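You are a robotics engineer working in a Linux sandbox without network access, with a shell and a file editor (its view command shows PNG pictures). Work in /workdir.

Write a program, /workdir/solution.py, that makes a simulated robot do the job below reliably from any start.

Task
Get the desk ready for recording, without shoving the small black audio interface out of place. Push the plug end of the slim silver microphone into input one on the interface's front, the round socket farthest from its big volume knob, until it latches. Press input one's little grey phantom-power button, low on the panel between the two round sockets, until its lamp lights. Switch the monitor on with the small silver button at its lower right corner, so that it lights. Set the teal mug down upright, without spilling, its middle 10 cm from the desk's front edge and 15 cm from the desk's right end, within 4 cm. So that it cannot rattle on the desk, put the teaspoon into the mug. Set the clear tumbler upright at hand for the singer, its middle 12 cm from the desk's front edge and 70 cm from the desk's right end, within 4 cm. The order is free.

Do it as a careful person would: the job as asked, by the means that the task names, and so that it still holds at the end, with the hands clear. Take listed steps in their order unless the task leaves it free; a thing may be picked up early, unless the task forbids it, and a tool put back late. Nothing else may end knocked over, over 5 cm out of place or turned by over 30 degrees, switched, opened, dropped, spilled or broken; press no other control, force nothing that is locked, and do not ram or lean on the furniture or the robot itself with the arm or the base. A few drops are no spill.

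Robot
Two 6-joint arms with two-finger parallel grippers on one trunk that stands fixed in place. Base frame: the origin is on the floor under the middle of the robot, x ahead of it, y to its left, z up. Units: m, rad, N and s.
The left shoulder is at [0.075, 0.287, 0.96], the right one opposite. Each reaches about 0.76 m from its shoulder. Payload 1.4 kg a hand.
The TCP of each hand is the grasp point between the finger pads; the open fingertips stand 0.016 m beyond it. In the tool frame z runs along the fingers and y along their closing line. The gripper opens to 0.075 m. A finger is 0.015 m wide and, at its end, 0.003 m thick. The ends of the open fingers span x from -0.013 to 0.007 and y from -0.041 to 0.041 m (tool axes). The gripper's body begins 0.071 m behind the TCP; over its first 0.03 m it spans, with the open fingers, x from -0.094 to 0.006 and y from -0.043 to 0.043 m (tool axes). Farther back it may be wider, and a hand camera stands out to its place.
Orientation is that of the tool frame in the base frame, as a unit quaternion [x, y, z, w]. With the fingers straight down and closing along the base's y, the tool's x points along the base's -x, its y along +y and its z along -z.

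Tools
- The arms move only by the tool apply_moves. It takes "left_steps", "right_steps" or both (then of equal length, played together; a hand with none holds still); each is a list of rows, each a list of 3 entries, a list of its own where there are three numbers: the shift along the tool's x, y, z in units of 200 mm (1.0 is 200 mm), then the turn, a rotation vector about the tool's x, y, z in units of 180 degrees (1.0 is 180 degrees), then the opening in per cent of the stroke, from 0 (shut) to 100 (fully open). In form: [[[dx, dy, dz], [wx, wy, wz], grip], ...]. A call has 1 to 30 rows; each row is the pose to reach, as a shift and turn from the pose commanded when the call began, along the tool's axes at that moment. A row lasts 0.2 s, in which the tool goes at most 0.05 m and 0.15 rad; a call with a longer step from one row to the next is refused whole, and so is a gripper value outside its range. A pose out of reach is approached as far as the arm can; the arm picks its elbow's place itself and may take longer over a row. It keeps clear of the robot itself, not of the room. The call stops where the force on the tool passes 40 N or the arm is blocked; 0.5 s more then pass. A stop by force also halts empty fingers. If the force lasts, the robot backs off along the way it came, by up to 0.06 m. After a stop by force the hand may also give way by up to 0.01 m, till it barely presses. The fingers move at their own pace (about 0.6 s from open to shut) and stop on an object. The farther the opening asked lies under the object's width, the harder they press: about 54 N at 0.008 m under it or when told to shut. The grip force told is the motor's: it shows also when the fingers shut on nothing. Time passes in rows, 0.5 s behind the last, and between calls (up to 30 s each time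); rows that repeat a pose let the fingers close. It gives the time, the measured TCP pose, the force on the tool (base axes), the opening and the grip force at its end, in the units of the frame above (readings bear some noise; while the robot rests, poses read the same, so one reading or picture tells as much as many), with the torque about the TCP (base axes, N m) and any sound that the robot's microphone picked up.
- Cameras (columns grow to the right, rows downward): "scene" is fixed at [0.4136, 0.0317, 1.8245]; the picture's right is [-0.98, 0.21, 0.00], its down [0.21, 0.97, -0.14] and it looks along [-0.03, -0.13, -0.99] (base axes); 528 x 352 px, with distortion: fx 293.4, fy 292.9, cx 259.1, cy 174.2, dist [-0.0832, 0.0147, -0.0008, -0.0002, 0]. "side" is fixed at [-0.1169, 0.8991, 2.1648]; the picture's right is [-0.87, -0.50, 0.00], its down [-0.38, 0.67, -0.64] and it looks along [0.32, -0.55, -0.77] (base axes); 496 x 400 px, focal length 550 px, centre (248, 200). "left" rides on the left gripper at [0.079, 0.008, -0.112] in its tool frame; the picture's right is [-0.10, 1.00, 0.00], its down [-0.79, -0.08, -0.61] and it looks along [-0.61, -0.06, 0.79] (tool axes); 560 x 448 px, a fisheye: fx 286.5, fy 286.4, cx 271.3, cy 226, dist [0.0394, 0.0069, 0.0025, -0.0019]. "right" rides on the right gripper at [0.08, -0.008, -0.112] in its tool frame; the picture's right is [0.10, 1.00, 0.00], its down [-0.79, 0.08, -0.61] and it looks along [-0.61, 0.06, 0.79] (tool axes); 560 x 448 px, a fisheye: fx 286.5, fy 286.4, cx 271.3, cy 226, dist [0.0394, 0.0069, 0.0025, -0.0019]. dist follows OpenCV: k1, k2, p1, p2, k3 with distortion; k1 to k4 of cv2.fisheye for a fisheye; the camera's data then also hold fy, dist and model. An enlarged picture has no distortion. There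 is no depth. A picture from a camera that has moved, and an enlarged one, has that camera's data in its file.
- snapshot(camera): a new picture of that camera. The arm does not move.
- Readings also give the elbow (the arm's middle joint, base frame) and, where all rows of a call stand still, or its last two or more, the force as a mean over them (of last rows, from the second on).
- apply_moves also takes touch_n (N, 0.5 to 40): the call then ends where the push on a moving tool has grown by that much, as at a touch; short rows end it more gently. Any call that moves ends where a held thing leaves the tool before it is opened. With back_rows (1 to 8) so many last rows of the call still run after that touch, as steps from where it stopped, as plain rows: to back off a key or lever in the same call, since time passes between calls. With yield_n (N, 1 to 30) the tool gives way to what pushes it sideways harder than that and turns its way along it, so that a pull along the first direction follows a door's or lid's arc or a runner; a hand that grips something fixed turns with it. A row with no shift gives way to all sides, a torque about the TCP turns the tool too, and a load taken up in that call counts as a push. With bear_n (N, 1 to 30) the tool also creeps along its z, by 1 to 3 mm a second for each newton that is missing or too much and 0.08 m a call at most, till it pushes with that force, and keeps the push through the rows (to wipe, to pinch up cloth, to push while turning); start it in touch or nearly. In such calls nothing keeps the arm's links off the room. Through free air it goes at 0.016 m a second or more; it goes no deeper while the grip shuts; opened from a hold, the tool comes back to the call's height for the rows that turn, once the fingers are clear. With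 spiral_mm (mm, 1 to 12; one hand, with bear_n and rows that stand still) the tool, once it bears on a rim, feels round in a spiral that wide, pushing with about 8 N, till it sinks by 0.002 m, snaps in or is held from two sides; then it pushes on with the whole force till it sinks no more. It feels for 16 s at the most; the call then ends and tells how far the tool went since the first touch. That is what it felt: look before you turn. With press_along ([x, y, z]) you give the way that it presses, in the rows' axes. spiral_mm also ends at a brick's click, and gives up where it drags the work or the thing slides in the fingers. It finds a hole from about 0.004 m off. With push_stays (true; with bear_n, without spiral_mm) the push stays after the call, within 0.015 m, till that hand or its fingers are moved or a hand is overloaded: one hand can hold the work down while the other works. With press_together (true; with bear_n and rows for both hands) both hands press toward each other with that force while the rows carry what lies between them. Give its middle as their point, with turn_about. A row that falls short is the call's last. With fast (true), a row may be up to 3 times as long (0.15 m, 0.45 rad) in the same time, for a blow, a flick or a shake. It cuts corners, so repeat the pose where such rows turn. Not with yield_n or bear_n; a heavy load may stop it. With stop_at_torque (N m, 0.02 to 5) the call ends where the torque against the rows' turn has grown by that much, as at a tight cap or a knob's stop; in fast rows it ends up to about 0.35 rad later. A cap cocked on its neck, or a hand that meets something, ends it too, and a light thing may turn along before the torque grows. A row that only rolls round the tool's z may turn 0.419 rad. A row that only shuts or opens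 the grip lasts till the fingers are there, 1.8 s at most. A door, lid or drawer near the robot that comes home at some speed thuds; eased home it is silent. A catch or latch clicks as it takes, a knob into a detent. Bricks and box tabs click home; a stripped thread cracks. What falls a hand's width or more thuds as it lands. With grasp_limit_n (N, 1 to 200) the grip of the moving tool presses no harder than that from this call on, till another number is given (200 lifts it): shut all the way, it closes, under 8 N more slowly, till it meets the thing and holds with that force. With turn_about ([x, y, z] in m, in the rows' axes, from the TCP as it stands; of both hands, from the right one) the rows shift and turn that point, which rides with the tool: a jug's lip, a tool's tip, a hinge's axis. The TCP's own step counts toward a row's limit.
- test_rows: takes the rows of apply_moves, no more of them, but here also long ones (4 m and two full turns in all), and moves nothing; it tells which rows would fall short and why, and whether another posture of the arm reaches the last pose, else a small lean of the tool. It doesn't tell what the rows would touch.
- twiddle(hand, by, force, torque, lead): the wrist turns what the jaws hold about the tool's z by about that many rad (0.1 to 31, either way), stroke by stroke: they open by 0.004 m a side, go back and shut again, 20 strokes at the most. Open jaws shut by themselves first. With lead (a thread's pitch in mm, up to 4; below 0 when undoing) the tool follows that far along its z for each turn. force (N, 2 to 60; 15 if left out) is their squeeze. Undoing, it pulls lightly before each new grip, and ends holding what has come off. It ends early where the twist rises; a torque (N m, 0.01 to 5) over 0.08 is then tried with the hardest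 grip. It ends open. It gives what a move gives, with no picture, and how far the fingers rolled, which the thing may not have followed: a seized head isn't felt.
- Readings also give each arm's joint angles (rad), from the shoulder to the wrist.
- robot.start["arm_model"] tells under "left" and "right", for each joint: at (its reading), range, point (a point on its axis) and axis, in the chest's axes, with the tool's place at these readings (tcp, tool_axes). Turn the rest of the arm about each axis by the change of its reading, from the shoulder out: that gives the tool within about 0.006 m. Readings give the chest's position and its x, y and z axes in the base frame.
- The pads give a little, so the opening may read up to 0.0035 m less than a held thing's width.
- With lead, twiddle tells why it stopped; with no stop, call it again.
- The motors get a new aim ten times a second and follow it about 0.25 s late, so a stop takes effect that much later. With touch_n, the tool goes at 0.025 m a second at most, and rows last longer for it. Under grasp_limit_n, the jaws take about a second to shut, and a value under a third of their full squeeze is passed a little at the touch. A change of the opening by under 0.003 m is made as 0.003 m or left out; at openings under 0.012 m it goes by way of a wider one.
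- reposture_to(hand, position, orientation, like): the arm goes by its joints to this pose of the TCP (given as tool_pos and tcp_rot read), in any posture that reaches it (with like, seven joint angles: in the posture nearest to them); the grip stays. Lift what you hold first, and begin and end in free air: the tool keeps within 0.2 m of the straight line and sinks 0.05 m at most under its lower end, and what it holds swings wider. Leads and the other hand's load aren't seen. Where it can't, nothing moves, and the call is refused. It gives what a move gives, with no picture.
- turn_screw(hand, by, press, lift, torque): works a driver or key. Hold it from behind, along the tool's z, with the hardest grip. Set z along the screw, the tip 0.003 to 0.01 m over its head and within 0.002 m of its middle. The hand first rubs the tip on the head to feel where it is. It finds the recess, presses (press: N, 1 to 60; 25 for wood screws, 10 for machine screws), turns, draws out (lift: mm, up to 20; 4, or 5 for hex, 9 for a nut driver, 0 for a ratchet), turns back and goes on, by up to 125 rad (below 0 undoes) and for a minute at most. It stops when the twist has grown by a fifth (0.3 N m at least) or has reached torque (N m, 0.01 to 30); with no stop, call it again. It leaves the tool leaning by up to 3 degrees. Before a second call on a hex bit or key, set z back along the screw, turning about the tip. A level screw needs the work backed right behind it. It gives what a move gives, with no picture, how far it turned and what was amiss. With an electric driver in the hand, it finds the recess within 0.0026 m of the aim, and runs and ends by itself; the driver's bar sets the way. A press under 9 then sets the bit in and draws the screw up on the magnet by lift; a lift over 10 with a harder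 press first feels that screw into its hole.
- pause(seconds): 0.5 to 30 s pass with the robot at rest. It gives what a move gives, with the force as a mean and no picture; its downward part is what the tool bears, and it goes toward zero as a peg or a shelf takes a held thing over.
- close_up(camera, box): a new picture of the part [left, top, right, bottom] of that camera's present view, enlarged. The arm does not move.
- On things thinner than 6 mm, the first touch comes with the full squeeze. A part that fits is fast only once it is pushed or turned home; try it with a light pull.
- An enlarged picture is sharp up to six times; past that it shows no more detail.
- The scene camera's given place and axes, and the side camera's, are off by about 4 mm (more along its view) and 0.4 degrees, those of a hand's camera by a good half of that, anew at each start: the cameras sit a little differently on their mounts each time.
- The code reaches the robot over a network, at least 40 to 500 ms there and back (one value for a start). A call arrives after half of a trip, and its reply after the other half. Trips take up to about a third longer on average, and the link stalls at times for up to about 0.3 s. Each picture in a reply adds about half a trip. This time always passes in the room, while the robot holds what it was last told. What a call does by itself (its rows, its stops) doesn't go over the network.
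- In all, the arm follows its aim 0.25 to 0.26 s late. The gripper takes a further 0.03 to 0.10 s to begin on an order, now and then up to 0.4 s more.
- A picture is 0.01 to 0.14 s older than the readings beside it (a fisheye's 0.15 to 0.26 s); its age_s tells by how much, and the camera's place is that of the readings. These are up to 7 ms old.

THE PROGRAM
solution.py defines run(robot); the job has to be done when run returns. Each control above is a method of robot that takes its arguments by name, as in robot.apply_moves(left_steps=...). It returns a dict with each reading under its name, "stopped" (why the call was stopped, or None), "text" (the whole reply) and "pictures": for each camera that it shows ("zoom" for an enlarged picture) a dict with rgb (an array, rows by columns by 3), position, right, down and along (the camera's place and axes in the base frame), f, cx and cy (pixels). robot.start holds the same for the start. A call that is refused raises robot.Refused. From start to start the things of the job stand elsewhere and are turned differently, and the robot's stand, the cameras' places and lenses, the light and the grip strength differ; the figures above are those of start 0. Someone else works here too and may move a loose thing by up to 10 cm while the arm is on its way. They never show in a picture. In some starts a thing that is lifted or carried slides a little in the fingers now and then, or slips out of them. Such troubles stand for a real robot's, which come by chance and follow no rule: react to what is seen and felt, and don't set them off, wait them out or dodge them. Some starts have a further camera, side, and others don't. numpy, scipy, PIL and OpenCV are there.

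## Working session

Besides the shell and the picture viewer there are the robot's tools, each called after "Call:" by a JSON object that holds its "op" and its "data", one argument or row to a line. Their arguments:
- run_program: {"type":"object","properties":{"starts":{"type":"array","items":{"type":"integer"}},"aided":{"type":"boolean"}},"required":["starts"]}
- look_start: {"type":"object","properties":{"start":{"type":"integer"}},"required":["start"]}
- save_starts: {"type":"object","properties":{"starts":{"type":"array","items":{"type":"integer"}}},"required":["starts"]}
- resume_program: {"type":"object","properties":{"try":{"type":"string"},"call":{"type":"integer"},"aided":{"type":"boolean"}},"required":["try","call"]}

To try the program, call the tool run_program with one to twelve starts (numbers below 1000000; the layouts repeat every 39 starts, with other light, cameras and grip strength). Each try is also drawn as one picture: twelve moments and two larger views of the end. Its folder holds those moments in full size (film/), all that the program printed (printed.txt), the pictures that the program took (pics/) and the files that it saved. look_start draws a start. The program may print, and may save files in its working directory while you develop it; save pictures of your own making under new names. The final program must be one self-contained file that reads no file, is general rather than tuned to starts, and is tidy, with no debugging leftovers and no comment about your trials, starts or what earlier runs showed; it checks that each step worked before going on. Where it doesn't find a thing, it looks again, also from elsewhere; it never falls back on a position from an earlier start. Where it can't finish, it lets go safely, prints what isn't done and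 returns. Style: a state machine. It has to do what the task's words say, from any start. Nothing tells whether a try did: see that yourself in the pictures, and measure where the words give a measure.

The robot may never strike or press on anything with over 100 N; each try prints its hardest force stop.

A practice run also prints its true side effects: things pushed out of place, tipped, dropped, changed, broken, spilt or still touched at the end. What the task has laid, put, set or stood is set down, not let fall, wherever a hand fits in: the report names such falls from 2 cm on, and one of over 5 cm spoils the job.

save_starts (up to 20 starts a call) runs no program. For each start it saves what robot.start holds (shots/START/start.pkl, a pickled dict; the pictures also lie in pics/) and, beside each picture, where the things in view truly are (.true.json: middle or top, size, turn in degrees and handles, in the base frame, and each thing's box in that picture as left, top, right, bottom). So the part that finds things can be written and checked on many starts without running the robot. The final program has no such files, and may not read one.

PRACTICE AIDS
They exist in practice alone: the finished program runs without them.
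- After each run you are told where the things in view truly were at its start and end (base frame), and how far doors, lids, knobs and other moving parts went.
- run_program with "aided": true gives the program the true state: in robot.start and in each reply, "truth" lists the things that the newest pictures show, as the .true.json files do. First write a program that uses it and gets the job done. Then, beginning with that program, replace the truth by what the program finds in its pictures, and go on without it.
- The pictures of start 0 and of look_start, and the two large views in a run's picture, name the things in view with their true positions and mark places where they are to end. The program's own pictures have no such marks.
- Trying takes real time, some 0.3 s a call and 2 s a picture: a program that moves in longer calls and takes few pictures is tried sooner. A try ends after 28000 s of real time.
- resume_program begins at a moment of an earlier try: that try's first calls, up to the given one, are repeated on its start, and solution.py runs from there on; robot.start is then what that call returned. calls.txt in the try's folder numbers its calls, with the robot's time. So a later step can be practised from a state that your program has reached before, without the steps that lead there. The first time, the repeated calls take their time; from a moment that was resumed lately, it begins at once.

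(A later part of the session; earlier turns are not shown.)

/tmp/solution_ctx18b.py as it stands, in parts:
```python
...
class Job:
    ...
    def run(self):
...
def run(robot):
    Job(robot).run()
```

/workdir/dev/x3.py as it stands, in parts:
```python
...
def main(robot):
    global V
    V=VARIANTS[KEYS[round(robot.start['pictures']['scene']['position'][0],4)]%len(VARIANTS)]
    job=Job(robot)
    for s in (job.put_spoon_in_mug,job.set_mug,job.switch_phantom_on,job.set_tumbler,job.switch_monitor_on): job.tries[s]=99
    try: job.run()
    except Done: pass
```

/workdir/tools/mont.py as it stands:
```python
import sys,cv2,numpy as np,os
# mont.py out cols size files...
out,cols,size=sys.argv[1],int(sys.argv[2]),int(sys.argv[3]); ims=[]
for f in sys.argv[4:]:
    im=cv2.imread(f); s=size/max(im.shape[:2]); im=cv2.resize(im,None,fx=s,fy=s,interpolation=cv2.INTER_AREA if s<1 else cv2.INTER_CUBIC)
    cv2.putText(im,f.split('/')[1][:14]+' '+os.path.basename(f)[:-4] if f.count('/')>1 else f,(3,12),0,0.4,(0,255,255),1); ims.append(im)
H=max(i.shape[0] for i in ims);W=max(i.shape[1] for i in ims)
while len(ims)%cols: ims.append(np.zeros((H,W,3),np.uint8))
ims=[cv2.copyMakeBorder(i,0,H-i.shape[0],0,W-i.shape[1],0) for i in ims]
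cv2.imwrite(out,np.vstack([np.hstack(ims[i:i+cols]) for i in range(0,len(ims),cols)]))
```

View /workdir/runs/083_start556/film.png

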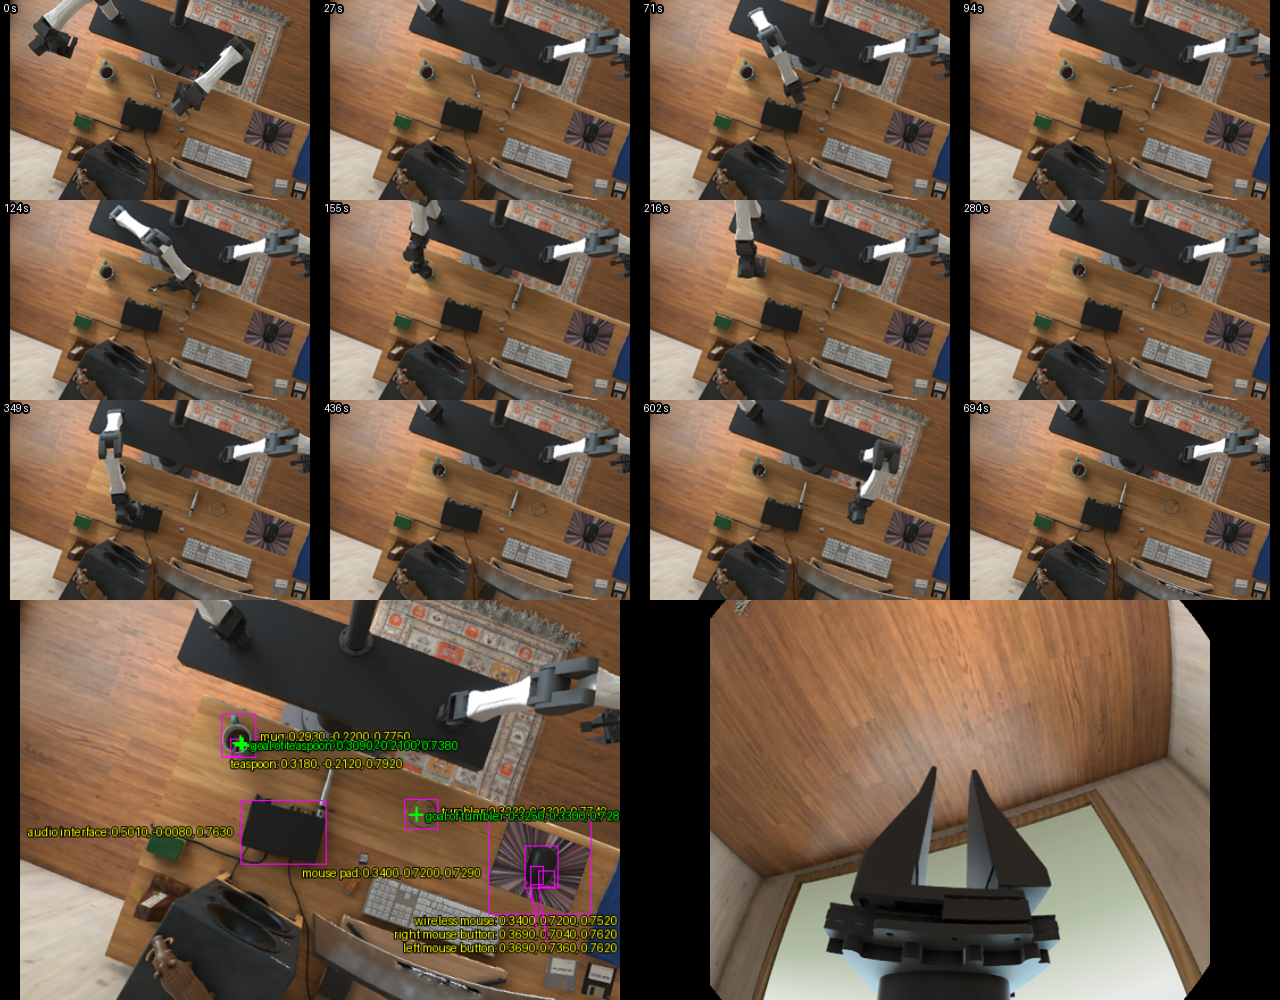

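Call:
{"op": "run_program", "data": {
  "starts": [626,629,631,633,636,638,640,643,645,647,650,652]
}}

```text
start 626: the program ran to its end; ended at 366 s after 236 calls; force stops 0; side effects: none; picture: runs/084_start626/film.png
truly, at the start (base frame, m): audio interface middle [0.605, -0.107, 0.761], turned -84.0 degrees; mug middle [0.557, -0.417, 0.775], turned -16.0 degrees; desk front top [0.435, 0.2, 0.728], turned -90.0 degrees; teaspoon middle [0.419, -0.235, 0.735], turned -77.0 degrees; tumbler middle [0.534, 0.169, 0.774], turned 1.0 degrees; condenser microphone middle [0.382, 0.15, 0.738], turned -90.0 degrees; monitor mix knob middle [0.537, -0.109, 0.78], turned to 135.0 degrees (shut 0.0, open 270.0); input two gain knob middle [0.534, -0.09, 0.781], turned to 0.0 degrees (shut 0.0, open 270.0); main volume knob middle [0.542, -0.179, 0.776], turned to 45.0 degrees (shut 0.0, open 270.0); headphone volume knob middle [0.547, -0.208, 0.783], turned to 0.0 degrees (shut 0.0, open 270.0); input one gain knob middle [0.53, -0.047, 0.78], turned to 0.0 degrees (shut 0.0, open 270.0); headphone plug middle [0.552, -0.208, 0.755], turned -84.0 degrees; memory card middle [0.596, 0.132, 0.729], turned -78.0 degrees
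truly, at the end (base frame, m): audio interface middle [0.601, -0.105, 0.763], turned -85.0 degrees; mug middle [0.413, -0.306, 0.775], turned -18.0 degrees; desk front top [0.435, 0.2, 0.728], turned -90.0 degrees; teaspoon middle [0.409, -0.304, 0.794], turned 172.0 degrees; tumbler middle [0.428, 0.234, 0.774], turned 1.0 degrees
truly, parts that move: monitor mix knob turns from 0 (shut) to 270 (open) degrees: 135 at the start, 135 to 135 on the way, 135 at the end; input two gain knob turns from 0 (shut) to 270 (open) degrees: 0 at the start, 0 to 0 on the way, 0 at the end; main volume knob turns from 0 (shut) to 270 (open) degrees: 45 at the start, 45 to 45 on the way, 45 at the end; headphone volume knob turns from 0 (shut) to 270 (open) degrees: 0 at the start, 0 to 0 on the way, 0 at the end; input one gain knob turns from 0 (shut) to 270 (open) degrees: 0 at the start, 0 to 0 on the way, 0 at the end; input one phantom power button slides from 0 (shut) to 2 (open) mm: -0 at the start, -0 to 1.5 on the way, -0 at the end; input two release tab turns from 0 (shut) to 30 (open) degrees: -0 at the start, -0 to -0 on the way, -0 at the end; input one release tab turns from 0 (shut) to 30 (open) degrees: -0 at the start, -0 to -0 on the way, -0 at the end
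The desk is ready for recording.

start 629: the program ran to its end; ended at 375 s after 218 calls; force stops 0; side effects: none; picture: runs/084_start629/film.png
truly, at the start (base frame, m): audio interface middle [0.559, -0.061, 0.761], turned -79.0 degrees; mug middle [0.419, -0.274, 0.775], turned -62.0 degrees; desk front top [0.385, 0.25, 0.728], turned -90.0 degrees; teaspoon middle [0.413, -0.045, 0.735], turned -84.0 degrees; tumbler middle [0.533, 0.138, 0.775], turned 98.0 degrees; condenser microphone middle [0.332, 0.2, 0.738], turned -90.0 degrees; headphone volume knob middle [0.51, -0.167, 0.783], turned to 0.0 degrees (shut 0.0, open 270.0); monitor mix knob middle [0.491, -0.069, 0.779], turned to 135.0 degrees (shut 0.0, open 270.0); main volume knob middle [0.503, -0.139, 0.776], turned to 45.0 degrees (shut 0.0, open 270.0); input two gain knob middle [0.487, -0.051, 0.78], turned to 0.0 degrees (shut 0.0, open 270.0); headphone plug middle [0.515, -0.167, 0.755], turned -79.0 degrees; input one gain knob middle [0.478, -0.008, 0.779], turned to 0.0 degrees (shut 0.0, open 270.0); memory card middle [0.546, 0.182, 0.729], turned -78.0 degrees; right speaker power switch middle [0.72, -0.133, 1.109], turned to -11.0 degrees (shut -11.0, open 11.0)
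truly, at the end (base frame, m): audio interface middle [0.554, -0.063, 0.751], turned -79.0 degrees; mug middle [0.347, -0.275, 0.775], turned -68.0 degrees; desk front top [0.385, 0.25, 0.728], turned -90.0 degrees; teaspoon middle [0.349, -0.259, 0.792], turned -178.0 degrees; tumbler middle [0.366, 0.293, 0.774], turned 99.0 degrees
truly, parts that move: headphone volume knob turns from 0 (shut) to 270 (open) degrees: 0 at the start, 0 to 0 on the way, 0 at the end; monitor mix knob turns from 0 (shut) to 270 (open) degrees: 135 at the start, 135 to 135 on the way, 135 at the end; main volume knob turns from 0 (shut) to 270 (open) degrees: 45 at the start, 45 to 45 on the way, 45 at the end; input two gain knob turns from 0 (shut) to 270 (open) degrees: 0 at the start, 0 to 0 on the way, 0 at the end; input one gain knob turns from 0 (shut) to 270 (open) degrees: 0 at the start, 0 to 0 on the way, 0 at the end; right speaker power switch turns from -11 (shut) to 11 (open) degrees: -11 at the start, -11 to -11 on the way, -11 at the end; monitor power button slides from 0 (shut) to 2 (open) mm: -0 at the start, -0 to 1 on the way, -0 at the end; metronome weight slides from 0 (shut) to 70 (open) mm: 35 at the start, 35 to 35 on the way, 35 at the end
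The desk is ready for recording.

start 631: the program ran to its end; ended at 394 s after 234 calls; force stops 0; side effects: none; picture: runs/084_start631/film.png
truly, at the start (base frame, m): audio interface middle [0.559, -0.061, 0.761], turned -79.0 degrees; mug middle [0.506, -0.289, 0.775], turned -47.0 degrees; desk front top [0.385, 0.25, 0.728], turned -90.0 degrees; teaspoon middle [0.317, -0.234, 0.735], turned -100.0 degrees; tumbler middle [0.415, 0.312, 0.774], turned -25.0 degrees; condenser microphone middle [0.332, 0.2, 0.738], turned -90.0 degrees; monitor mix knob middle [0.491, -0.069, 0.779], turned to 135.0 degrees (shut 0.0, open 270.0); input two gain knob middle [0.487, -0.051, 0.78], turned to 0.0 degrees (shut 0.0, open 270.0); main volume knob middle [0.503, -0.139, 0.776], turned to 45.0 degrees (shut 0.0, open 270.0); headphone volume knob middle [0.51, -0.167, 0.783], turned to 0.0 degrees (shut 0.0, open 270.0); input one gain knob middle [0.478, -0.008, 0.779], turned to 0.0 degrees (shut 0.0, open 270.0); headphone plug middle [0.515, -0.167, 0.755], turned -79.0 degrees; memory card middle [0.546, 0.182, 0.729], turned -78.0 degrees; enter key middle [0.584, 0.24, 0.736], slid to -0.0 (shut 0.0, open 0.002); keypad point key middle [0.584, 0.258, 0.736], slid to -0.0 (shut 0.0, open 0.002); keypad zero key middle [0.583, 0.284, 0.736], slid to -0.0 (shut 0.0, open 0.002)
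truly, at the end (base frame, m): audio interface middle [0.554, -0.059, 0.763], turned -80.0 degrees; mug middle [0.355, -0.278, 0.775], turned -56.0 degrees; desk front top [0.385, 0.25, 0.728], turned -90.0 degrees; teaspoon middle [0.354, -0.264, 0.792], turned -180.0 degrees; tumbler middle [0.367, 0.278, 0.774], turned -21.0 degrees
truly, parts that move: monitor mix knob turns from 0 (shut) to 270 (open) degrees: 135 at the start, 135 to 135 on the way, 135 at the end; input two gain knob turns from 0 (shut) to 270 (open) degrees: 0 at the start, 0 to 0 on the way, 0 at the end; main volume knob turns from 0 (shut) to 270 (open) degrees: 45 at the start, 45 to 45 on the way, 45 at the end; headphone volume knob turns from 0 (shut) to 270 (open) degrees: 0 at the start, 0 to 0 on the way, 0 at the end; input one gain knob turns from 0 (shut) to 270 (open) degrees: 0 at the start, 0 to 0 on the way, 0 at the end; enter key slides from 0 (shut) to 2 (open) mm: -0 at the start, -0 to -0 on the way, -0 at the end; keypad point key slides from 0 (shut) to 2 (open) mm: -0 at the start, -0 to -0 on the way, -0 at the end; keypad zero key slides from 0 (shut) to 2 (open) mm: -0 at the start, -0 to -0 on the way, -0 at the end
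put_spoon_in_mug: the teaspoon is not in sight
The desk is ready for recording.

start 633: the program ran to its end; ended at 483 s after 294 calls; force stops 0; side effects: none; picture: runs/084_start633/film.png
truly, at the start (base frame, m): audio interface middle [0.505, -0.057, 0.761], turned -84.0 degrees; mug middle [0.456, -0.236, 0.775], turned -31.0 degrees; desk front top [0.335, 0.25, 0.728], turned -90.0 degrees; teaspoon middle [0.271, -0.189, 0.735], turned -33.0 degrees; tumbler middle [0.386, 0.33, 0.774], turned -63.0 degrees; condenser microphone middle [0.282, 0.2, 0.738], turned -90.0 degrees; input one gain knob middle [0.43, 0.003, 0.78], turned to 0.0 degrees (shut 0.0, open 270.0); input two gain knob middle [0.434, -0.04, 0.781], turned to 0.0 degrees (shut 0.0, open 270.0); monitor mix knob middle [0.437, -0.058, 0.78], turned to 135.0 degrees (shut 0.0, open 270.0); memory card middle [0.496, 0.182, 0.729], turned -78.0 degrees; enter key middle [0.534, 0.241, 0.736], slid to -0.0 (shut 0.0, open 0.002); keypad point key middle [0.534, 0.258, 0.736], slid to -0.0 (shut 0.0, open 0.002); keypad equals key middle [0.553, 0.241, 0.738], slid to -0.0 (shut 0.0, open 0.002); main volume knob middle [0.442, -0.129, 0.776], turned to 45.0 degrees (shut 0.0, open 270.0); keypad zero key middle [0.533, 0.285, 0.736], slid to -0.0 (shut 0.0, open 0.002); keypad three key middle [0.553, 0.259, 0.738], slid to -0.0 (shut 0.0, open 0.002)
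truly, at the end (base frame, m): audio interface middle [0.501, -0.055, 0.763], turned -85.0 degrees; mug middle [0.305, -0.268, 0.775], turned -49.0 degrees; desk front top [0.335, 0.25, 0.728], turned -90.0 degrees; teaspoon middle [0.303, -0.255, 0.793], turned -163.0 degrees; tumbler middle [0.33, 0.295, 0.774], turned -64.0 degrees; wireless mouse middle [0.34, 0.67, 0.752], turned -90.0 degrees; mouse pad middle [0.34, 0.67, 0.729], turned -90.0 degrees; right mouse button middle [0.369, 0.654, 0.762], slid to -0.0 (shut 0.0, open 0.001); scroll wheel middle [0.37, 0.67, 0.76], turned to 0.0 degrees (shut 0.0, open 360.0); left mouse button middle [0.369, 0.686, 0.762], slid to -0.0 (shut 0.0, open 0.001)
truly, parts that move: input one gain knob turns from 0 (shut) to 270 (open) degrees: 0 at the start, 0 to 0 on the way, 0 at the end; input two gain knob turns from 0 (shut) to 270 (open) degrees: 0 at the start, 0 to 0 on the way, 0 at the end; monitor mix knob turns from 0 (shut) to 270 (open) degrees: 135 at the start, 135 to 135 on the way, 135 at the end; enter key slides from 0 (shut) to 2 (open) mm: -0 at the start, -0 to -0 on the way, -0 at the end; keypad point key slides from 0 (shut) to 2 (open) mm: -0 at the start, -0 to -0 on the way, -0 at the end; keypad equals key slides from 0 (shut) to 2 (open) mm: -0 at the start, -0 to -0 on the way, -0 at the end; main volume knob turns from 0 (shut) to 270 (open) degrees: 45 at the start, 45 to 45 on the way, 45 at the end; keypad zero key slides from 0 (shut) to 2 (open) mm: -0 at the start, -0 to -0 on the way, -0 at the end
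set_tumbler: the tumbler is not in sight
The desk is ready for recording.

start 636: the program ran to its end; ended at 344 s after 225 calls; force stops 0; side effects: none; picture: runs/084_start636/film.png
truly, at the start (base frame, m): audio interface middle [0.605, -0.107, 0.761], turned -84.0 degrees; mug middle [0.445, -0.343, 0.775], turned 109.0 degrees; desk front top [0.435, 0.2, 0.728], turned -90.0 degrees; teaspoon middle [0.361, -0.071, 0.735], turned 142.0 degrees; tumbler middle [0.486, 0.351, 0.774], turned -55.0 degrees; condenser microphone middle [0.382, 0.15, 0.738], turned -90.0 degrees; monitor mix knob middle [0.537, -0.109, 0.78], turned to 135.0 degrees (shut 0.0, open 270.0); input two gain knob middle [0.534, -0.09, 0.781], turned to 0.0 degrees (shut 0.0, open 270.0); main volume knob middle [0.542, -0.179, 0.776], turned to 45.0 degrees (shut 0.0, open 270.0); headphone volume knob middle [0.547, -0.208, 0.783], turned to 0.0 degrees (shut 0.0, open 270.0); input one gain knob middle [0.53, -0.047, 0.78], turned to 0.0 degrees (shut 0.0, open 270.0); headphone plug middle [0.552, -0.208, 0.755], turned -84.0 degrees; memory card middle [0.596, 0.132, 0.729], turned -78.0 degrees
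truly, at the end (base frame, m): audio interface middle [0.6, -0.104, 0.763], turned -85.0 degrees; mug middle [0.395, -0.309, 0.775], turned 112.0 degrees; desk front top [0.435, 0.2, 0.728], turned -90.0 degrees; teaspoon middle [0.424, -0.33, 0.799], turned 161.0 degrees; tumbler middle [0.422, 0.232, 0.774], turned -50.0 degrees
truly, parts that move: monitor mix knob turns from 0 (shut) to 270 (open) degrees: 135 at the start, 135 to 135 on the way, 135 at the end; input two gain knob turns from 0 (shut) to 270 (open) degrees: 0 at the start, 0 to 0 on the way, 0 at the end; main volume knob turns from 0 (shut) to 270 (open) degrees: 45 at the start, 45 to 45 on the way, 45 at the end; headphone volume knob turns from 0 (shut) to 270 (open) degrees: 0 at the start, 0 to 0 on the way, 0 at the end; input one gain knob turns from 0 (shut) to 270 (open) degrees: 0 at the start, 0 to 0 on the way, 0 at the end; monitor power button slides from 0 (shut) to 2 (open) mm: -0 at the start, -0 to 1.5 on the way, -0 at the end; enter key slides from 0 (shut) to 2 (open) mm: -0 at the start, -0 to -0 on the way, -0 at the end; keypad equals key slides from 0 (shut) to 2 (open) mm: -0 at the start, -0 to -0 on the way, -0 at the end
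The desk is ready for recording.

start 638: the program ran to its end; ended at 456 s after 285 calls; force stops 0; side effects: none; picture: runs/084_start638/film.png
truly, at the start (base frame, m): audio interface middle [0.505, -0.007, 0.761], turned -84.0 degrees; mug middle [0.427, -0.205, 0.775], turned -99.0 degrees; desk front top [0.335, 0.3, 0.728], turned -90.0 degrees; teaspoon middle [0.242, -0.021, 0.735], turned 99.0 degrees; tumbler middle [0.435, 0.401, 0.774], turned 162.0 degrees; condenser microphone middle [0.282, 0.25, 0.738], turned -90.0 degrees; input one gain knob middle [0.43, 0.053, 0.78], turned to 0.0 degrees (shut 0.0, open 270.0); headphone volume knob middle [0.447, -0.108, 0.783], turned to 0.0 degrees (shut 0.0, open 270.0); main volume knob middle [0.442, -0.079, 0.776], turned to 45.0 degrees (shut 0.0, open 270.0); monitor mix knob middle [0.437, -0.008, 0.78], turned to 135.0 degrees (shut 0.0, open 270.0); input two gain knob middle [0.434, 0.01, 0.781], turned to 0.0 degrees (shut 0.0, open 270.0); headphone plug middle [0.452, -0.108, 0.755], turned -84.0 degrees; memory card middle [0.496, 0.232, 0.729], turned -78.0 degrees; enter key middle [0.534, 0.291, 0.736], slid to -0.0 (shut 0.0, open 0.002); keypad point key middle [0.534, 0.308, 0.736], slid to -0.0 (shut 0.0, open 0.002); keypad equals key middle [0.553, 0.291, 0.738], slid to -0.0 (shut 0.0, open 0.002)
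truly, at the end (base frame, m): audio interface middle [0.5, -0.004, 0.763], turned -85.0 degrees; mug middle [0.297, -0.226, 0.775], turned -102.0 degrees; desk front top [0.335, 0.3, 0.728], turned -90.0 degrees; teaspoon middle [0.31, -0.208, 0.793], turned -157.0 degrees; tumbler middle [0.32, 0.331, 0.774], turned 165.0 degrees; wireless mouse middle [0.34, 0.72, 0.752], turned -90.0 degrees; mouse pad middle [0.34, 0.72, 0.729], turned -90.0 degrees
truly, parts that move: input one gain knob turns from 0 (shut) to 270 (open) degrees: 0 at the start, 0 to 0 on the way, 0 at the end; headphone volume knob turns from 0 (shut) to 270 (open) degrees: 0 at the start, 0 to 0 on the way, 0 at the end; main volume knob turns from 0 (shut) to 270 (open) degrees: 45 at the start, 45 to 45 on the way, 45 at the end; monitor mix knob turns from 0 (shut) to 270 (open) degrees: 135 at the start, 135 to 135 on the way, 135 at the end; input two gain knob turns from 0 (shut) to 270 (open) degrees: 0 at the start, 0 to 0 on the way, 0 at the end; enter key slides from 0 (shut) to 2 (open) mm: -0 at the start, -0 to -0 on the way, -0 at the end; keypad point key slides from 0 (shut) to 2 (open) mm: -0 at the start, -0 to -0 on the way, -0 at the end; keypad equals key slides from 0 (shut) to 2 (open) mm: -0 at the start, -0 to -0 on the way, -0 at the end
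The desk is ready for recording.

start 640: the program ran to its end; ended at 347 s after 221 calls; force stops 0; side effects: none; picture: runs/084_start640/film.png
truly, at the start (base frame, m): audio interface middle [0.555, -0.107, 0.761], turned -84.0 degrees; mug middle [0.452, -0.349, 0.775], turned -132.0 degrees; desk front top [0.385, 0.2, 0.728], turned -90.0 degrees; teaspoon middle [0.331, -0.072, 0.735], turned 115.0 degrees; tumbler middle [0.491, 0.185, 0.774], turned -94.0 degrees; condenser microphone middle [0.332, 0.15, 0.738], turned -90.0 degrees; monitor mix knob middle [0.487, -0.109, 0.78], turned to 135.0 degrees (shut 0.0, open 270.0); headphone volume knob middle [0.497, -0.208, 0.783], turned to 0.0 degrees (shut 0.0, open 270.0); main volume knob middle [0.492, -0.179, 0.776], turned to 45.0 degrees (shut 0.0, open 270.0); input two gain knob middle [0.484, -0.09, 0.781], turned to 0.0 degrees (shut 0.0, open 270.0); headphone plug middle [0.502, -0.208, 0.755], turned -84.0 degrees; memory card middle [0.546, 0.132, 0.729], turned -78.0 degrees; enter key middle [0.584, 0.19, 0.736], slid to -0.0 (shut 0.0, open 0.002); keypad point key middle [0.584, 0.208, 0.736], slid to -0.0 (shut 0.0, open 0.002); right speaker power switch middle [0.72, -0.183, 1.109], turned to -11.0 degrees (shut -11.0, open 11.0)
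truly, at the end (base frame, m): audio interface middle [0.551, -0.104, 0.763], turned -85.0 degrees; mug middle [0.344, -0.33, 0.775], turned -132.0 degrees; desk front top [0.385, 0.2, 0.728], turned -90.0 degrees; teaspoon middle [0.374, -0.32, 0.797], turned 167.0 degrees; tumbler middle [0.38, 0.217, 0.774], turned -91.0 degrees
truly, parts that move: monitor mix knob turns from 0 (shut) to 270 (open) degrees: 135 at the start, 135 to 135 on the way, 135 at the end; headphone volume knob turns from 0 (shut) to 270 (open) degrees: 0 at the start, 0 to 0 on the way, 0 at the end; main volume knob turns from 0 (shut) to 270 (open) degrees: 45 at the start, 45 to 45 on the way, 45 at the end; input two gain knob turns from 0 (shut) to 270 (open) degrees: 0 at the start, 0 to 0 on the way, 0 at the end; enter key slides from 0 (shut) to 2 (open) mm: -0 at the start, -0 to -0 on the way, -0 at the end; keypad point key slides from 0 (shut) to 2 (open) mm: -0 at the start, -0 to -0 on the way, -0 at the end; right speaker power switch turns from -11 (shut) to 11 (open) degrees: -11 at the start, -11 to -11 on the way, -11 at the end; monitor power button slides from 0 (shut) to 2 (open) mm: -0 at the start, -0 to 1.5 on the way, -0 at the end
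set_tumbler: the tumbler has slipped in the hand
The desk is ready for recording.

start 643: the program ran to its end; ended at 342 s after 214 calls; force stops 0; side effects: none; picture: runs/084_start643/film.png
truly, at the start (base frame, m): audio interface middle [0.655, -0.057, 0.761], turned -84.0 degrees; mug middle [0.477, -0.313, 0.775], turned 1.0 degrees; desk front top [0.485, 0.25, 0.728], turned -90.0 degrees; teaspoon middle [0.471, -0.093, 0.735], turned -113.0 degrees; tumbler middle [0.594, 0.249, 0.774], turned -151.0 degrees; condenser microphone middle [0.432, 0.2, 0.738], turned -90.0 degrees; headphone volume knob middle [0.597, -0.158, 0.783], turned to 0.0 degrees (shut 0.0, open 270.0); main volume knob middle [0.592, -0.129, 0.776], turned to 45.0 degrees (shut 0.0, open 270.0); monitor mix knob middle [0.587, -0.059, 0.78], turned to 135.0 degrees (shut 0.0, open 270.0); input two gain knob middle [0.584, -0.04, 0.781], turned to 0.0 degrees (shut 0.0, open 270.0); headphone plug middle [0.602, -0.158, 0.755], turned -84.0 degrees; input one gain knob middle [0.58, 0.003, 0.78], turned to 0.0 degrees (shut 0.0, open 270.0)
truly, at the end (base frame, m): audio interface middle [0.65, -0.054, 0.763], turned -85.0 degrees; mug middle [0.453, -0.266, 0.775], turned 8.0 degrees; desk front top [0.485, 0.25, 0.728], turned -90.0 degrees; teaspoon middle [0.444, -0.267, 0.792], turned -174.0 degrees; tumbler middle [0.473, 0.286, 0.774], turned -147.0 degrees
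truly, parts that move: headphone volume knob turns from 0 (shut) to 270 (open) degrees: 0 at the start, 0 to 0 on the way, 0 at the end; main volume knob turns from 0 (shut) to 270 (open) degrees: 45 at the start, 45 to 45 on the way, 45 at the end; monitor mix knob turns from 0 (shut) to 270 (open) degrees: 135 at the start, 135 to 135 on the way, 135 at the end; input two gain knob turns from 0 (shut) to 270 (open) degrees: 0 at the start, 0 to 0 on the way, 0 at the end; input one gain knob turns from 0 (shut) to 270 (open) degrees: 0 at the start, 0 to 0 on the way, 0 at the end; right speaker power switch turns from -11 (shut) to 11 (open) degrees: -11 at the start, -11 to -11 on the way, -11 at the end; keypad zero key slides from 0 (shut) to 2 (open) mm: -0 at the start, -0 to -0 on the way, -0 at the end; input two phantom power button slides from 0 (shut) to 2 (open) mm: -0 at the start, -0 to -0 on the way, -0 at the end
The desk is ready for recording.

start 645: the program ran to its end; ended at 580 s after 380 calls; force stops 0; side effects: none; picture: runs/084_start645/film.png
truly, at the start (base frame, m): audio interface middle [0.505, -0.057, 0.761], turned -84.0 degrees; mug middle [0.456, -0.269, 0.775], turned 75.0 degrees; desk front top [0.335, 0.25, 0.728], turned -90.0 degrees; teaspoon middle [0.237, -0.178, 0.735], turned -95.0 degrees; tumbler middle [0.392, 0.285, 0.774], turned 3.0 degrees; condenser microphone middle [0.282, 0.2, 0.738], turned -90.0 degrees; input one gain knob middle [0.43, 0.003, 0.78], turned to 0.0 degrees (shut 0.0, open 270.0); input two gain knob middle [0.434, -0.04, 0.781], turned to 0.0 degrees (shut 0.0, open 270.0); monitor mix knob middle [0.437, -0.059, 0.78], turned to 135.0 degrees (shut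 0.0, open 270.0); memory card middle [0.496, 0.182, 0.729], turned -78.0 degrees; enter key middle [0.534, 0.24, 0.736], slid to -0.0 (shut 0.0, open 0.002); keypad point key middle [0.534, 0.258, 0.736], slid to -0.0 (shut 0.0, open 0.002); main volume knob middle [0.442, -0.129, 0.776], turned to 45.0 degrees (shut 0.0, open 270.0); keypad equals key middle [0.553, 0.241, 0.738], slid to -0.0 (shut 0.0, open 0.002); keypad zero key middle [0.533, 0.284, 0.736], slid to -0.0 (shut 0.0, open 0.002); keypad three key middle [0.553, 0.258, 0.738], slid to -0.0 (shut 0.0, open 0.002)
truly, at the end (base frame, m): audio interface middle [0.503, -0.056, 0.763], turned -86.0 degrees; mug middle [0.307, -0.257, 0.775], turned 57.0 degrees; desk front top [0.335, 0.25, 0.728], turned -90.0 degrees; teaspoon middle [0.313, -0.28, 0.796], turned 167.0 degrees; tumbler middle [0.322, 0.281, 0.774], turned 5.0 degrees; wireless mouse middle [0.34, 0.67, 0.752], turned -90.0 degrees; mouse pad middle [0.34, 0.67, 0.729], turned -90.0 degrees; right mouse button middle [0.369, 0.654, 0.762], slid to -0.0 (shut 0.0, open 0.001); scroll wheel middle [0.37, 0.67, 0.76], turned to 0.0 degrees (shut 0.0, open 360.0); left mouse button middle [0.369, 0.686, 0.762], slid to -0.0 (shut 0.0, open 0.001)
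truly, parts that move: input one gain knob turns from 0 (shut) to 270 (open) degrees: 0 at the start, 0 to 0 on the way, 0 at the end; input two gain knob turns from 0 (shut) to 270 (open) degrees: 0 at the start, 0 to 0 on the way, 0 at the end; monitor mix knob turns from 0 (shut) to 270 (open) degrees: 135 at the start, 135 to 135 on the way, 135 at the end; enter key slides from 0 (shut) to 2 (open) mm: -0 at the start, -0 to -0 on the way, -0 at the end; keypad point key slides from 0 (shut) to 2 (open) mm: -0 at the start, -0 to -0 on the way, -0 at the end; main volume knob turns from 0 (shut) to 270 (open) degrees: 45 at the start, 45 to 45 on the way, 45 at the end; keypad equals key slides from 0 (shut) to 2 (open) mm: -0 at the start, -0 to -0 on the way, -0 at the end; keypad zero key slides from 0 (shut) to 2 (open) mm: -0 at the start, -0 to -0 on the way, -0 at the end
The desk is ready for recording.

start 647: the program ran to its end; ended at 386 s after 250 calls; force stops 0; side effects: none; picture: runs/084_start647/film.png
truly, at the start (base frame, m): audio interface middle [0.605, -0.057, 0.761], turned -84.0 degrees; mug middle [0.53, -0.272, 0.775], turned -103.0 degrees; desk front top [0.435, 0.25, 0.728], turned -90.0 degrees; teaspoon middle [0.405, -0.236, 0.735], turned -45.0 degrees; tumbler middle [0.521, 0.187, 0.774], turned -2.0 degrees; condenser microphone middle [0.382, 0.2, 0.738], turned -90.0 degrees; headphone volume knob middle [0.547, -0.158, 0.783], turned to 0.0 degrees (shut 0.0, open 270.0); main volume knob middle [0.542, -0.129, 0.776], turned to 45.0 degrees (shut 0.0, open 270.0); monitor mix knob middle [0.537, -0.059, 0.78], turned to 135.0 degrees (shut 0.0, open 270.0); headphone plug middle [0.552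, -0.158, 0.755], turned -84.0 degrees; input two gain knob middle [0.534, -0.04, 0.781], turned to 0.0 degrees (shut 0.0, open 270.0); input one gain knob middle [0.53, 0.003, 0.78], turned to 0.0 degrees (shut 0.0, open 270.0); memory card middle [0.596, 0.182, 0.729], turned -78.0 degrees; enter key middle [0.634, 0.24, 0.736], slid to -0.0 (shut 0.0, open 0.002)
truly, at the end (base frame, m): audio interface middle [0.601, -0.054, 0.763], turned -86.0 degrees; mug middle [0.396, -0.27, 0.775], turned -108.0 degrees; desk front top [0.435, 0.25, 0.728], turned -90.0 degrees; teaspoon middle [0.413, -0.252, 0.794], turned -169.0 degrees; tumbler middle [0.423, 0.284, 0.774], turned -3.0 degrees
truly, parts that move: headphone volume knob turns from 0 (shut) to 270 (open) degrees: 0 at the start, 0 to 0 on the way, 0 at the end; main volume knob turns from 0 (shut) to 270 (open) degrees: 45 at the start, 45 to 45 on the way, 45 at the end; monitor mix knob turns from 0 (shut) to 270 (open) degrees: 135 at the start, 135 to 135 on the way, 135 at the end; input two gain knob turns from 0 (shut) to 270 (open) degrees: 0 at the start, 0 to 0 on the way, 0 at the end; input one gain knob turns from 0 (shut) to 270 (open) degrees: 0 at the start, 0 to 0 on the way, 0 at the end; enter key slides from 0 (shut) to 2 (open) mm: -0 at the start, -0 to -0 on the way, -0 at the end; right speaker power switch turns from -11 (shut) to 11 (open) degrees: -11 at the start, -11 to -11 on the way, -11 at the end; metronome weight slides from 0 (shut) to 70 (open) mm: 35 at the start, 35 to 35 on the way, 35 at the end
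The desk is ready for recording.

start 650: the program ran to its end; ended at 355 s after 229 calls; force stops 0; side effects: none; picture: runs/084_start650/film.png
truly, at the start (base frame, m): audio interface middle [0.605, -0.107, 0.761], turned -84.0 degrees; mug middle [0.446, -0.376, 0.775], turned 169.0 degrees; desk front top [0.435, 0.2, 0.728], turned -90.0 degrees; teaspoon middle [0.361, -0.22, 0.735], turned -113.0 degrees; tumbler middle [0.55, 0.353, 0.774], turned 177.0 degrees; condenser microphone middle [0.382, 0.15, 0.738], turned -90.0 degrees; monitor mix knob middle [0.537, -0.109, 0.78], turned to 135.0 degrees (shut 0.0, open 270.0); input two gain knob middle [0.534, -0.09, 0.781], turned to 0.0 degrees (shut 0.0, open 270.0); main volume knob middle [0.542, -0.179, 0.776], turned to 45.0 degrees (shut 0.0, open 270.0); headphone volume knob middle [0.547, -0.208, 0.783], turned to 0.0 degrees (shut 0.0, open 270.0); input one gain knob middle [0.53, -0.047, 0.78], turned to 0.0 degrees (shut 0.0, open 270.0); headphone plug middle [0.552, -0.208, 0.755], turned -84.0 degrees; memory card middle [0.596, 0.132, 0.729], turned -78.0 degrees
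truly, at the end (base frame, m): audio interface middle [0.602, -0.104, 0.763], turned -86.0 degrees; mug middle [0.392, -0.314, 0.775], turned 168.0 degrees; desk front top [0.435, 0.2, 0.728], turned -90.0 degrees; teaspoon middle [0.422, -0.325, 0.795], turned 173.0 degrees; tumbler middle [0.419, 0.233, 0.774], turned -180.0 degrees
truly, parts that move: monitor mix knob turns from 0 (shut) to 270 (open) degrees: 135 at the start, 135 to 135 on the way, 135 at the end; input two gain knob turns from 0 (shut) to 270 (open) degrees: 0 at the start, 0 to 0 on the way, 0 at the end; main volume knob turns from 0 (shut) to 270 (open) degrees: 45 at the start, 45 to 45 on the way, 45 at the end; headphone volume knob turns from 0 (shut) to 270 (open) degrees: 0 at the start, 0 to 0 on the way, 0 at the end; input one gain knob turns from 0 (shut) to 270 (open) degrees: 0 at the start, 0 to 0 on the way, 0 at the end; right speaker power switch turns from -11 (shut) to 11 (open) degrees: -11 at the start, -11 to -11 on the way, -11 at the end; metronome weight slides from 0 (shut) to 70 (open) mm: 35 at the start, 35 to 35 on the way, 35 at the end; metronome pendulum turns from 0 (shut) to 32 (open) degrees: 0 at the start, 0 to 0 on the way, 0 at the end
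The desk is ready for recording.

start 652: the program ran to its end; ended at 406 s after 228 calls; force stops 0; side effects: none; picture: runs/084_start652/film.png
truly, at the start (base frame, m): audio interface middle [0.609, -0.061, 0.761], turned -79.0 degrees; mug middle [0.511, -0.31, 0.775], turned -53.0 degrees; desk front top [0.435, 0.25, 0.728], turned -90.0 degrees; teaspoon middle [0.351, -0.207, 0.735], turned -65.0 degrees; tumbler middle [0.545, 0.291, 0.774], turned 93.0 degrees; condenser microphone middle [0.382, 0.2, 0.738], turned -90.0 degrees; input two gain knob middle [0.537, -0.051, 0.78], turned to 0.0 degrees (shut 0.0, open 270.0); monitor mix knob middle [0.541, -0.069, 0.779], turned to 135.0 degrees (shut 0.0, open 270.0); input one gain knob middle [0.528, -0.008, 0.779], turned to 0.0 degrees (shut 0.0, open 270.0); main volume knob middle [0.553, -0.139, 0.776], turned to 45.0 degrees (shut 0.0, open 270.0); headphone volume knob middle [0.56, -0.167, 0.783], turned to 0.0 degrees (shut 0.0, open 270.0); headphone plug middle [0.566, -0.167, 0.755], turned -79.0 degrees
truly, at the end (base frame, m): audio interface middle [0.604, -0.06, 0.763], turned -80.0 degrees; mug middle [0.412, -0.278, 0.775], turned -54.0 degrees; desk front top [0.435, 0.25, 0.728], turned -90.0 degrees; teaspoon middle [0.42, -0.267, 0.798], turned 174.0 degrees; tumbler middle [0.416, 0.28, 0.774], turned 92.0 degrees
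truly, parts that move: input two gain knob turns from 0 (shut) to 270 (open) degrees: 0 at the start, 0 to 0 on the way, 0 at the end; monitor mix knob turns from 0 (shut) to 270 (open) degrees: 135 at the start, 135 to 135 on the way, 135 at the end; input one gain knob turns from 0 (shut) to 270 (open) degrees: 0 at the start, 0 to 0 on the way, 0 at the end; main volume knob turns from 0 (shut) to 270 (open) degrees: 45 at the start, 45 to 45 on the way, 45 at the end; headphone volume knob turns from 0 (shut) to 270 (open) degrees: 0 at the start, 0 to 0 on the way, 0 at the end; monitor power button slides from 0 (shut) to 2 (open) mm: -0 at the start, -0 to 1.2 on the way, -0 at the end; right speaker power switch turns from -11 (shut) to 11 (open) degrees: -11 at the start, -11 to -11 on the way, -11 at the end; metronome weight slides from 0 (shut) to 70 (open) mm: 35 at the start, 35 to 35 on the way, 35 at the end
The desk is ready for recording.
```

```bash
cd /workdir && python3 - <<'E'
import numpy as np,glob,json,subprocess
R={626:(.435,.2,.413,-.306,-18,.428,.234,.409,-.304,.794),629:(.385,.25,.347,-.275,-68,.366,.293,.349,-.259,.792),631:(.385,.25,.355,-.278,-56,.367,.278,.354,-.264,.792),
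633:(.335,.25,.305,-.268,-49,.33,.295,.303,-.255,.793),636:(.435,.2,.395,-.309,112,.422,.232,.424,-.33,.799),638:(.335,.3,.297,-.226,-102,.32,.331,.31,-.208,.793),
640:(.385,.2,.344,-.33,-132,.38,.217,.374,-.32,.797),643:(.485,.25,.453,-.266,8,.473,.286,.444,-.267,.792),645:(.335,.25,.307,-.257,57,.322,.281,.313,-.28,.796),
647:(.435,.25,.396,-.27,-108,.423,.284,.413,-.252,.794),650:(.435,.2,.392,-.314,168,.419,.233,.422,-.325,.795),652:(.435,.25,.412,-.278,-54,.416,.28,.42,-.267,.798)}
for s,(X,Y,mx,my,yaw,tx,ty,sx,sy,sz) in R.items():
    b=np.array([mx,my])-0.019*np.array([np.cos(np.radians(yaw)),np.sin(np.radians(yaw))]); g=np.array([X-.03,Y-.52])
    print(s,'mug mm',round(1e3*np.hypot(*(np.array([mx,my])-g))),'(body',round(1e3*np.hypot(*(b-g))),') tumbler',round(1e3*np.hypot(tx-X+.01,ty-Y-.03)),'spoon off axis',round(1e3*np.hypot(*(b-[sx,sy]))),sz)
out=[];plug=[]
for d in sorted(glob.glob('/workdir/runs/084_start*')):
    best=None
    for f in sorted(glob.glob(d+'/pics/*_zoom.json')):
        j=json.load(open(f))
        if j['position'][0]>0.45 and j['position'][2]<1.0 and j['along'][0]>0.6 and -0.1<j['along'][2]<0.75: best=f
    out.append(best.replace('.json','.png'))
subprocess.run(['python3','/workdir/tools/mont.py','/tmp/b.png','6','250']+out)
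E
F=""; for d in runs/084_start*; do F="$F $(ls $d/film/11_*.png)"; done; python3 tools/mont.py /tmp/a.png 4 420 $F
```

```text
626 mug mm 16 (body 22 ) tumbler 5 spoon off axis 15 0.794
629 mug mm 9 (body 20 ) tumbler 16 spoon off axis 9 0.792
631 mug mm 8 (body 13 ) tumbler 8 spoon off axis 10 0.792
633 mug mm 2 (body 21 ) tumbler 16 spoon off axis 11 0.793
636 mug mm 15 (body 7 ) tumbler 4 spoon off axis 22 0.799
638 mug mm 10 (body 13 ) tumbler 5 spoon off axis 9 0.793
640 mug mm 15 (body 4 ) tumbler 14 spoon off axis 18 0.797
643 mug mm 4 (body 21 ) tumbler 6 spoon off axis 10 0.792
645 mug mm 13 (body 9 ) tumbler 3 spoon off axis 18 0.796
647 mug mm 9 (body 18 ) tumbler 4 spoon off axis 11 0.794
650 mug mm 14 (body 6 ) tumbler 7 spoon off axis 13 0.795
652 mug mm 11 (body 8 ) tumbler 9 spoon off axis 20 0.798
```

View /tmp/a.png

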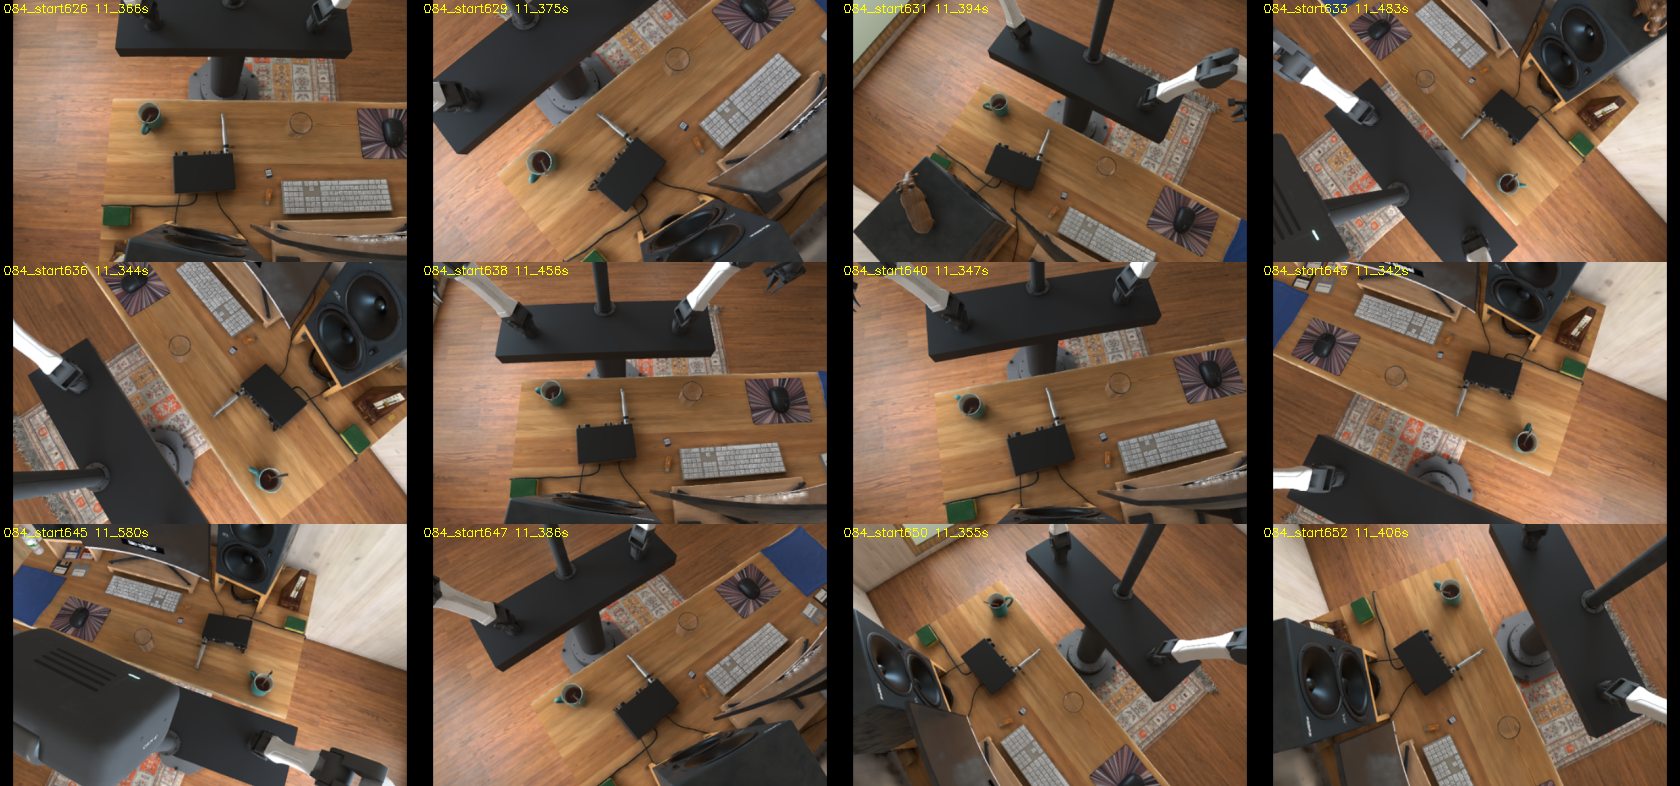

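View /tmp/b.png

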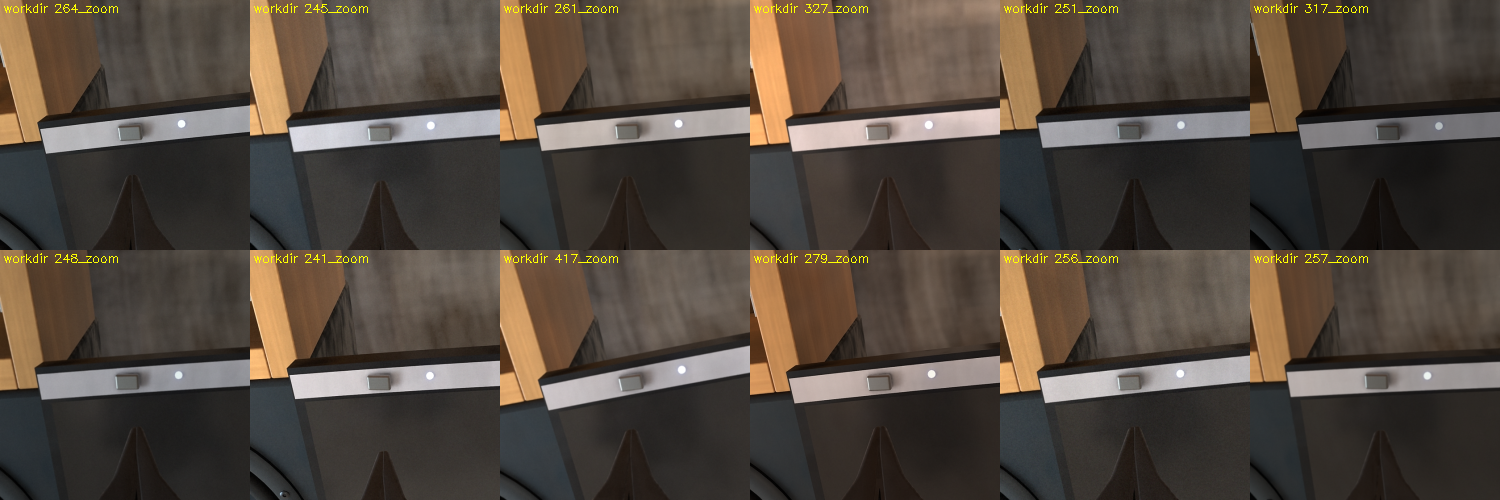

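View /workdir/runs/084_start629/film.png

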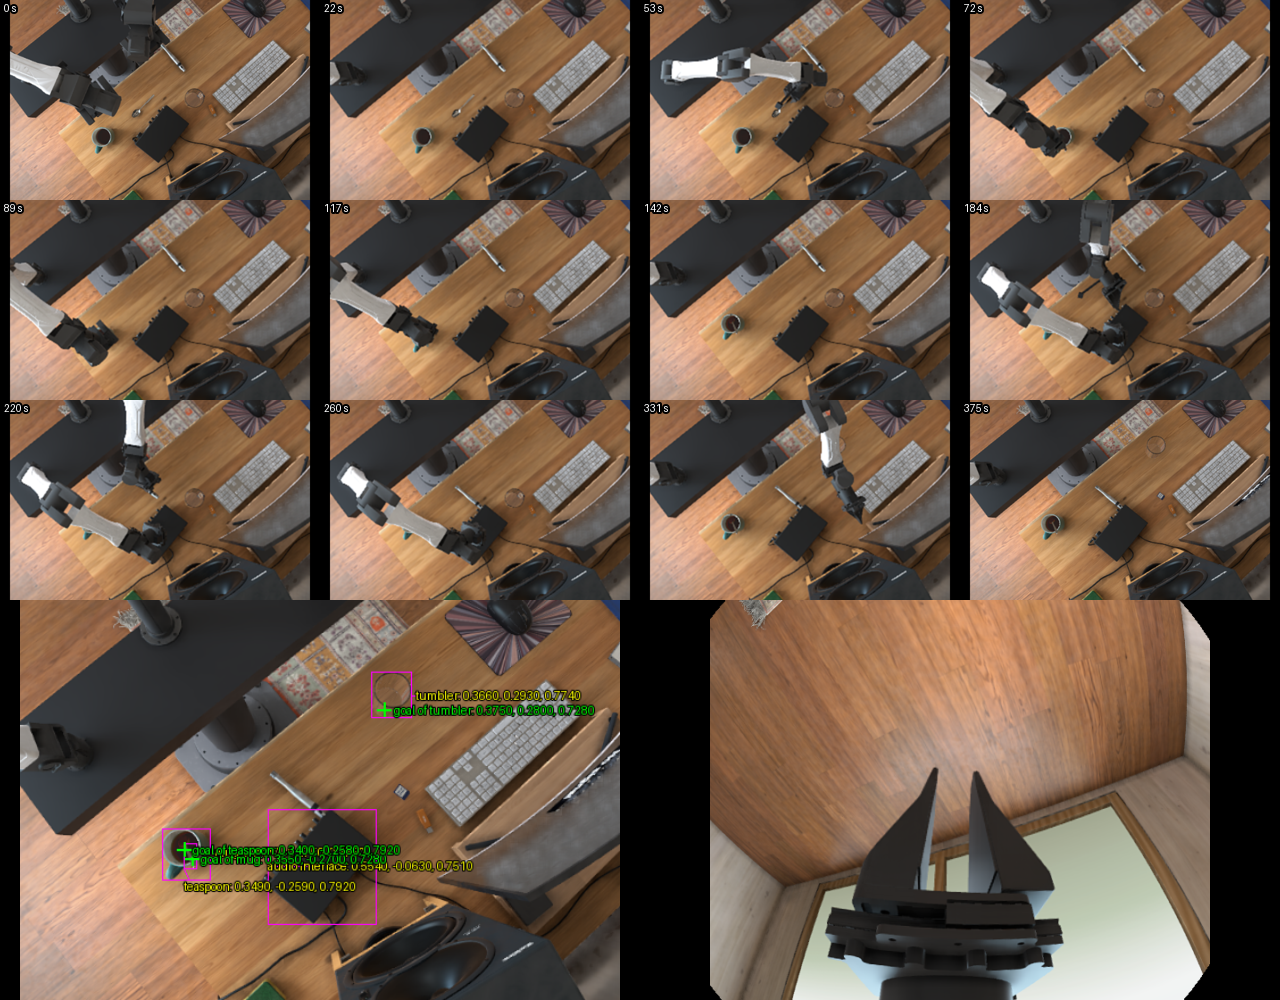

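```bash
cd /workdir && cmp solution.py runs/084_start652/solution.py && cmp solution.py runs/083_start546/solution.py && echo same; grep -nE "note\(|truth|open\(|pickle|imwrite|imread|np\.load|TODO|debug|start [0-9]|\brun [0-9]|trial run|earlier" solution.py; python3 -m pyflakes solution.py 2>&1 | head -5; head -24 solution.py; tail -4 solution.py; grep -c "print(" solution.py
```

```text
same
python3.13: No module named pyflakes
"""Gets the desk ready for recording.

A state machine (Job) looks at the desk, chooses a part of the job that is not done, plans it from what it
has seen, does it by sight and touch, and looks again. A step that does not work out raises Setback; the
machine then puts down whatever is held and looks anew.
"""
import re
from collections import Counter
from contextlib import contextmanager, suppress
from itertools import islice, product

import cv2
import numpy as np
from scipy.optimize import least_squares
from scipy.spatial.transform import Rotation

# ---------------------------------------------------------------- geometry

EX, EY, EZ = np.eye(3)
DEGREE = np.pi / 180
DESK_HEIGHT = 0.728


def unit(v):


def run(robot):
    Job(robot).run()
2
```

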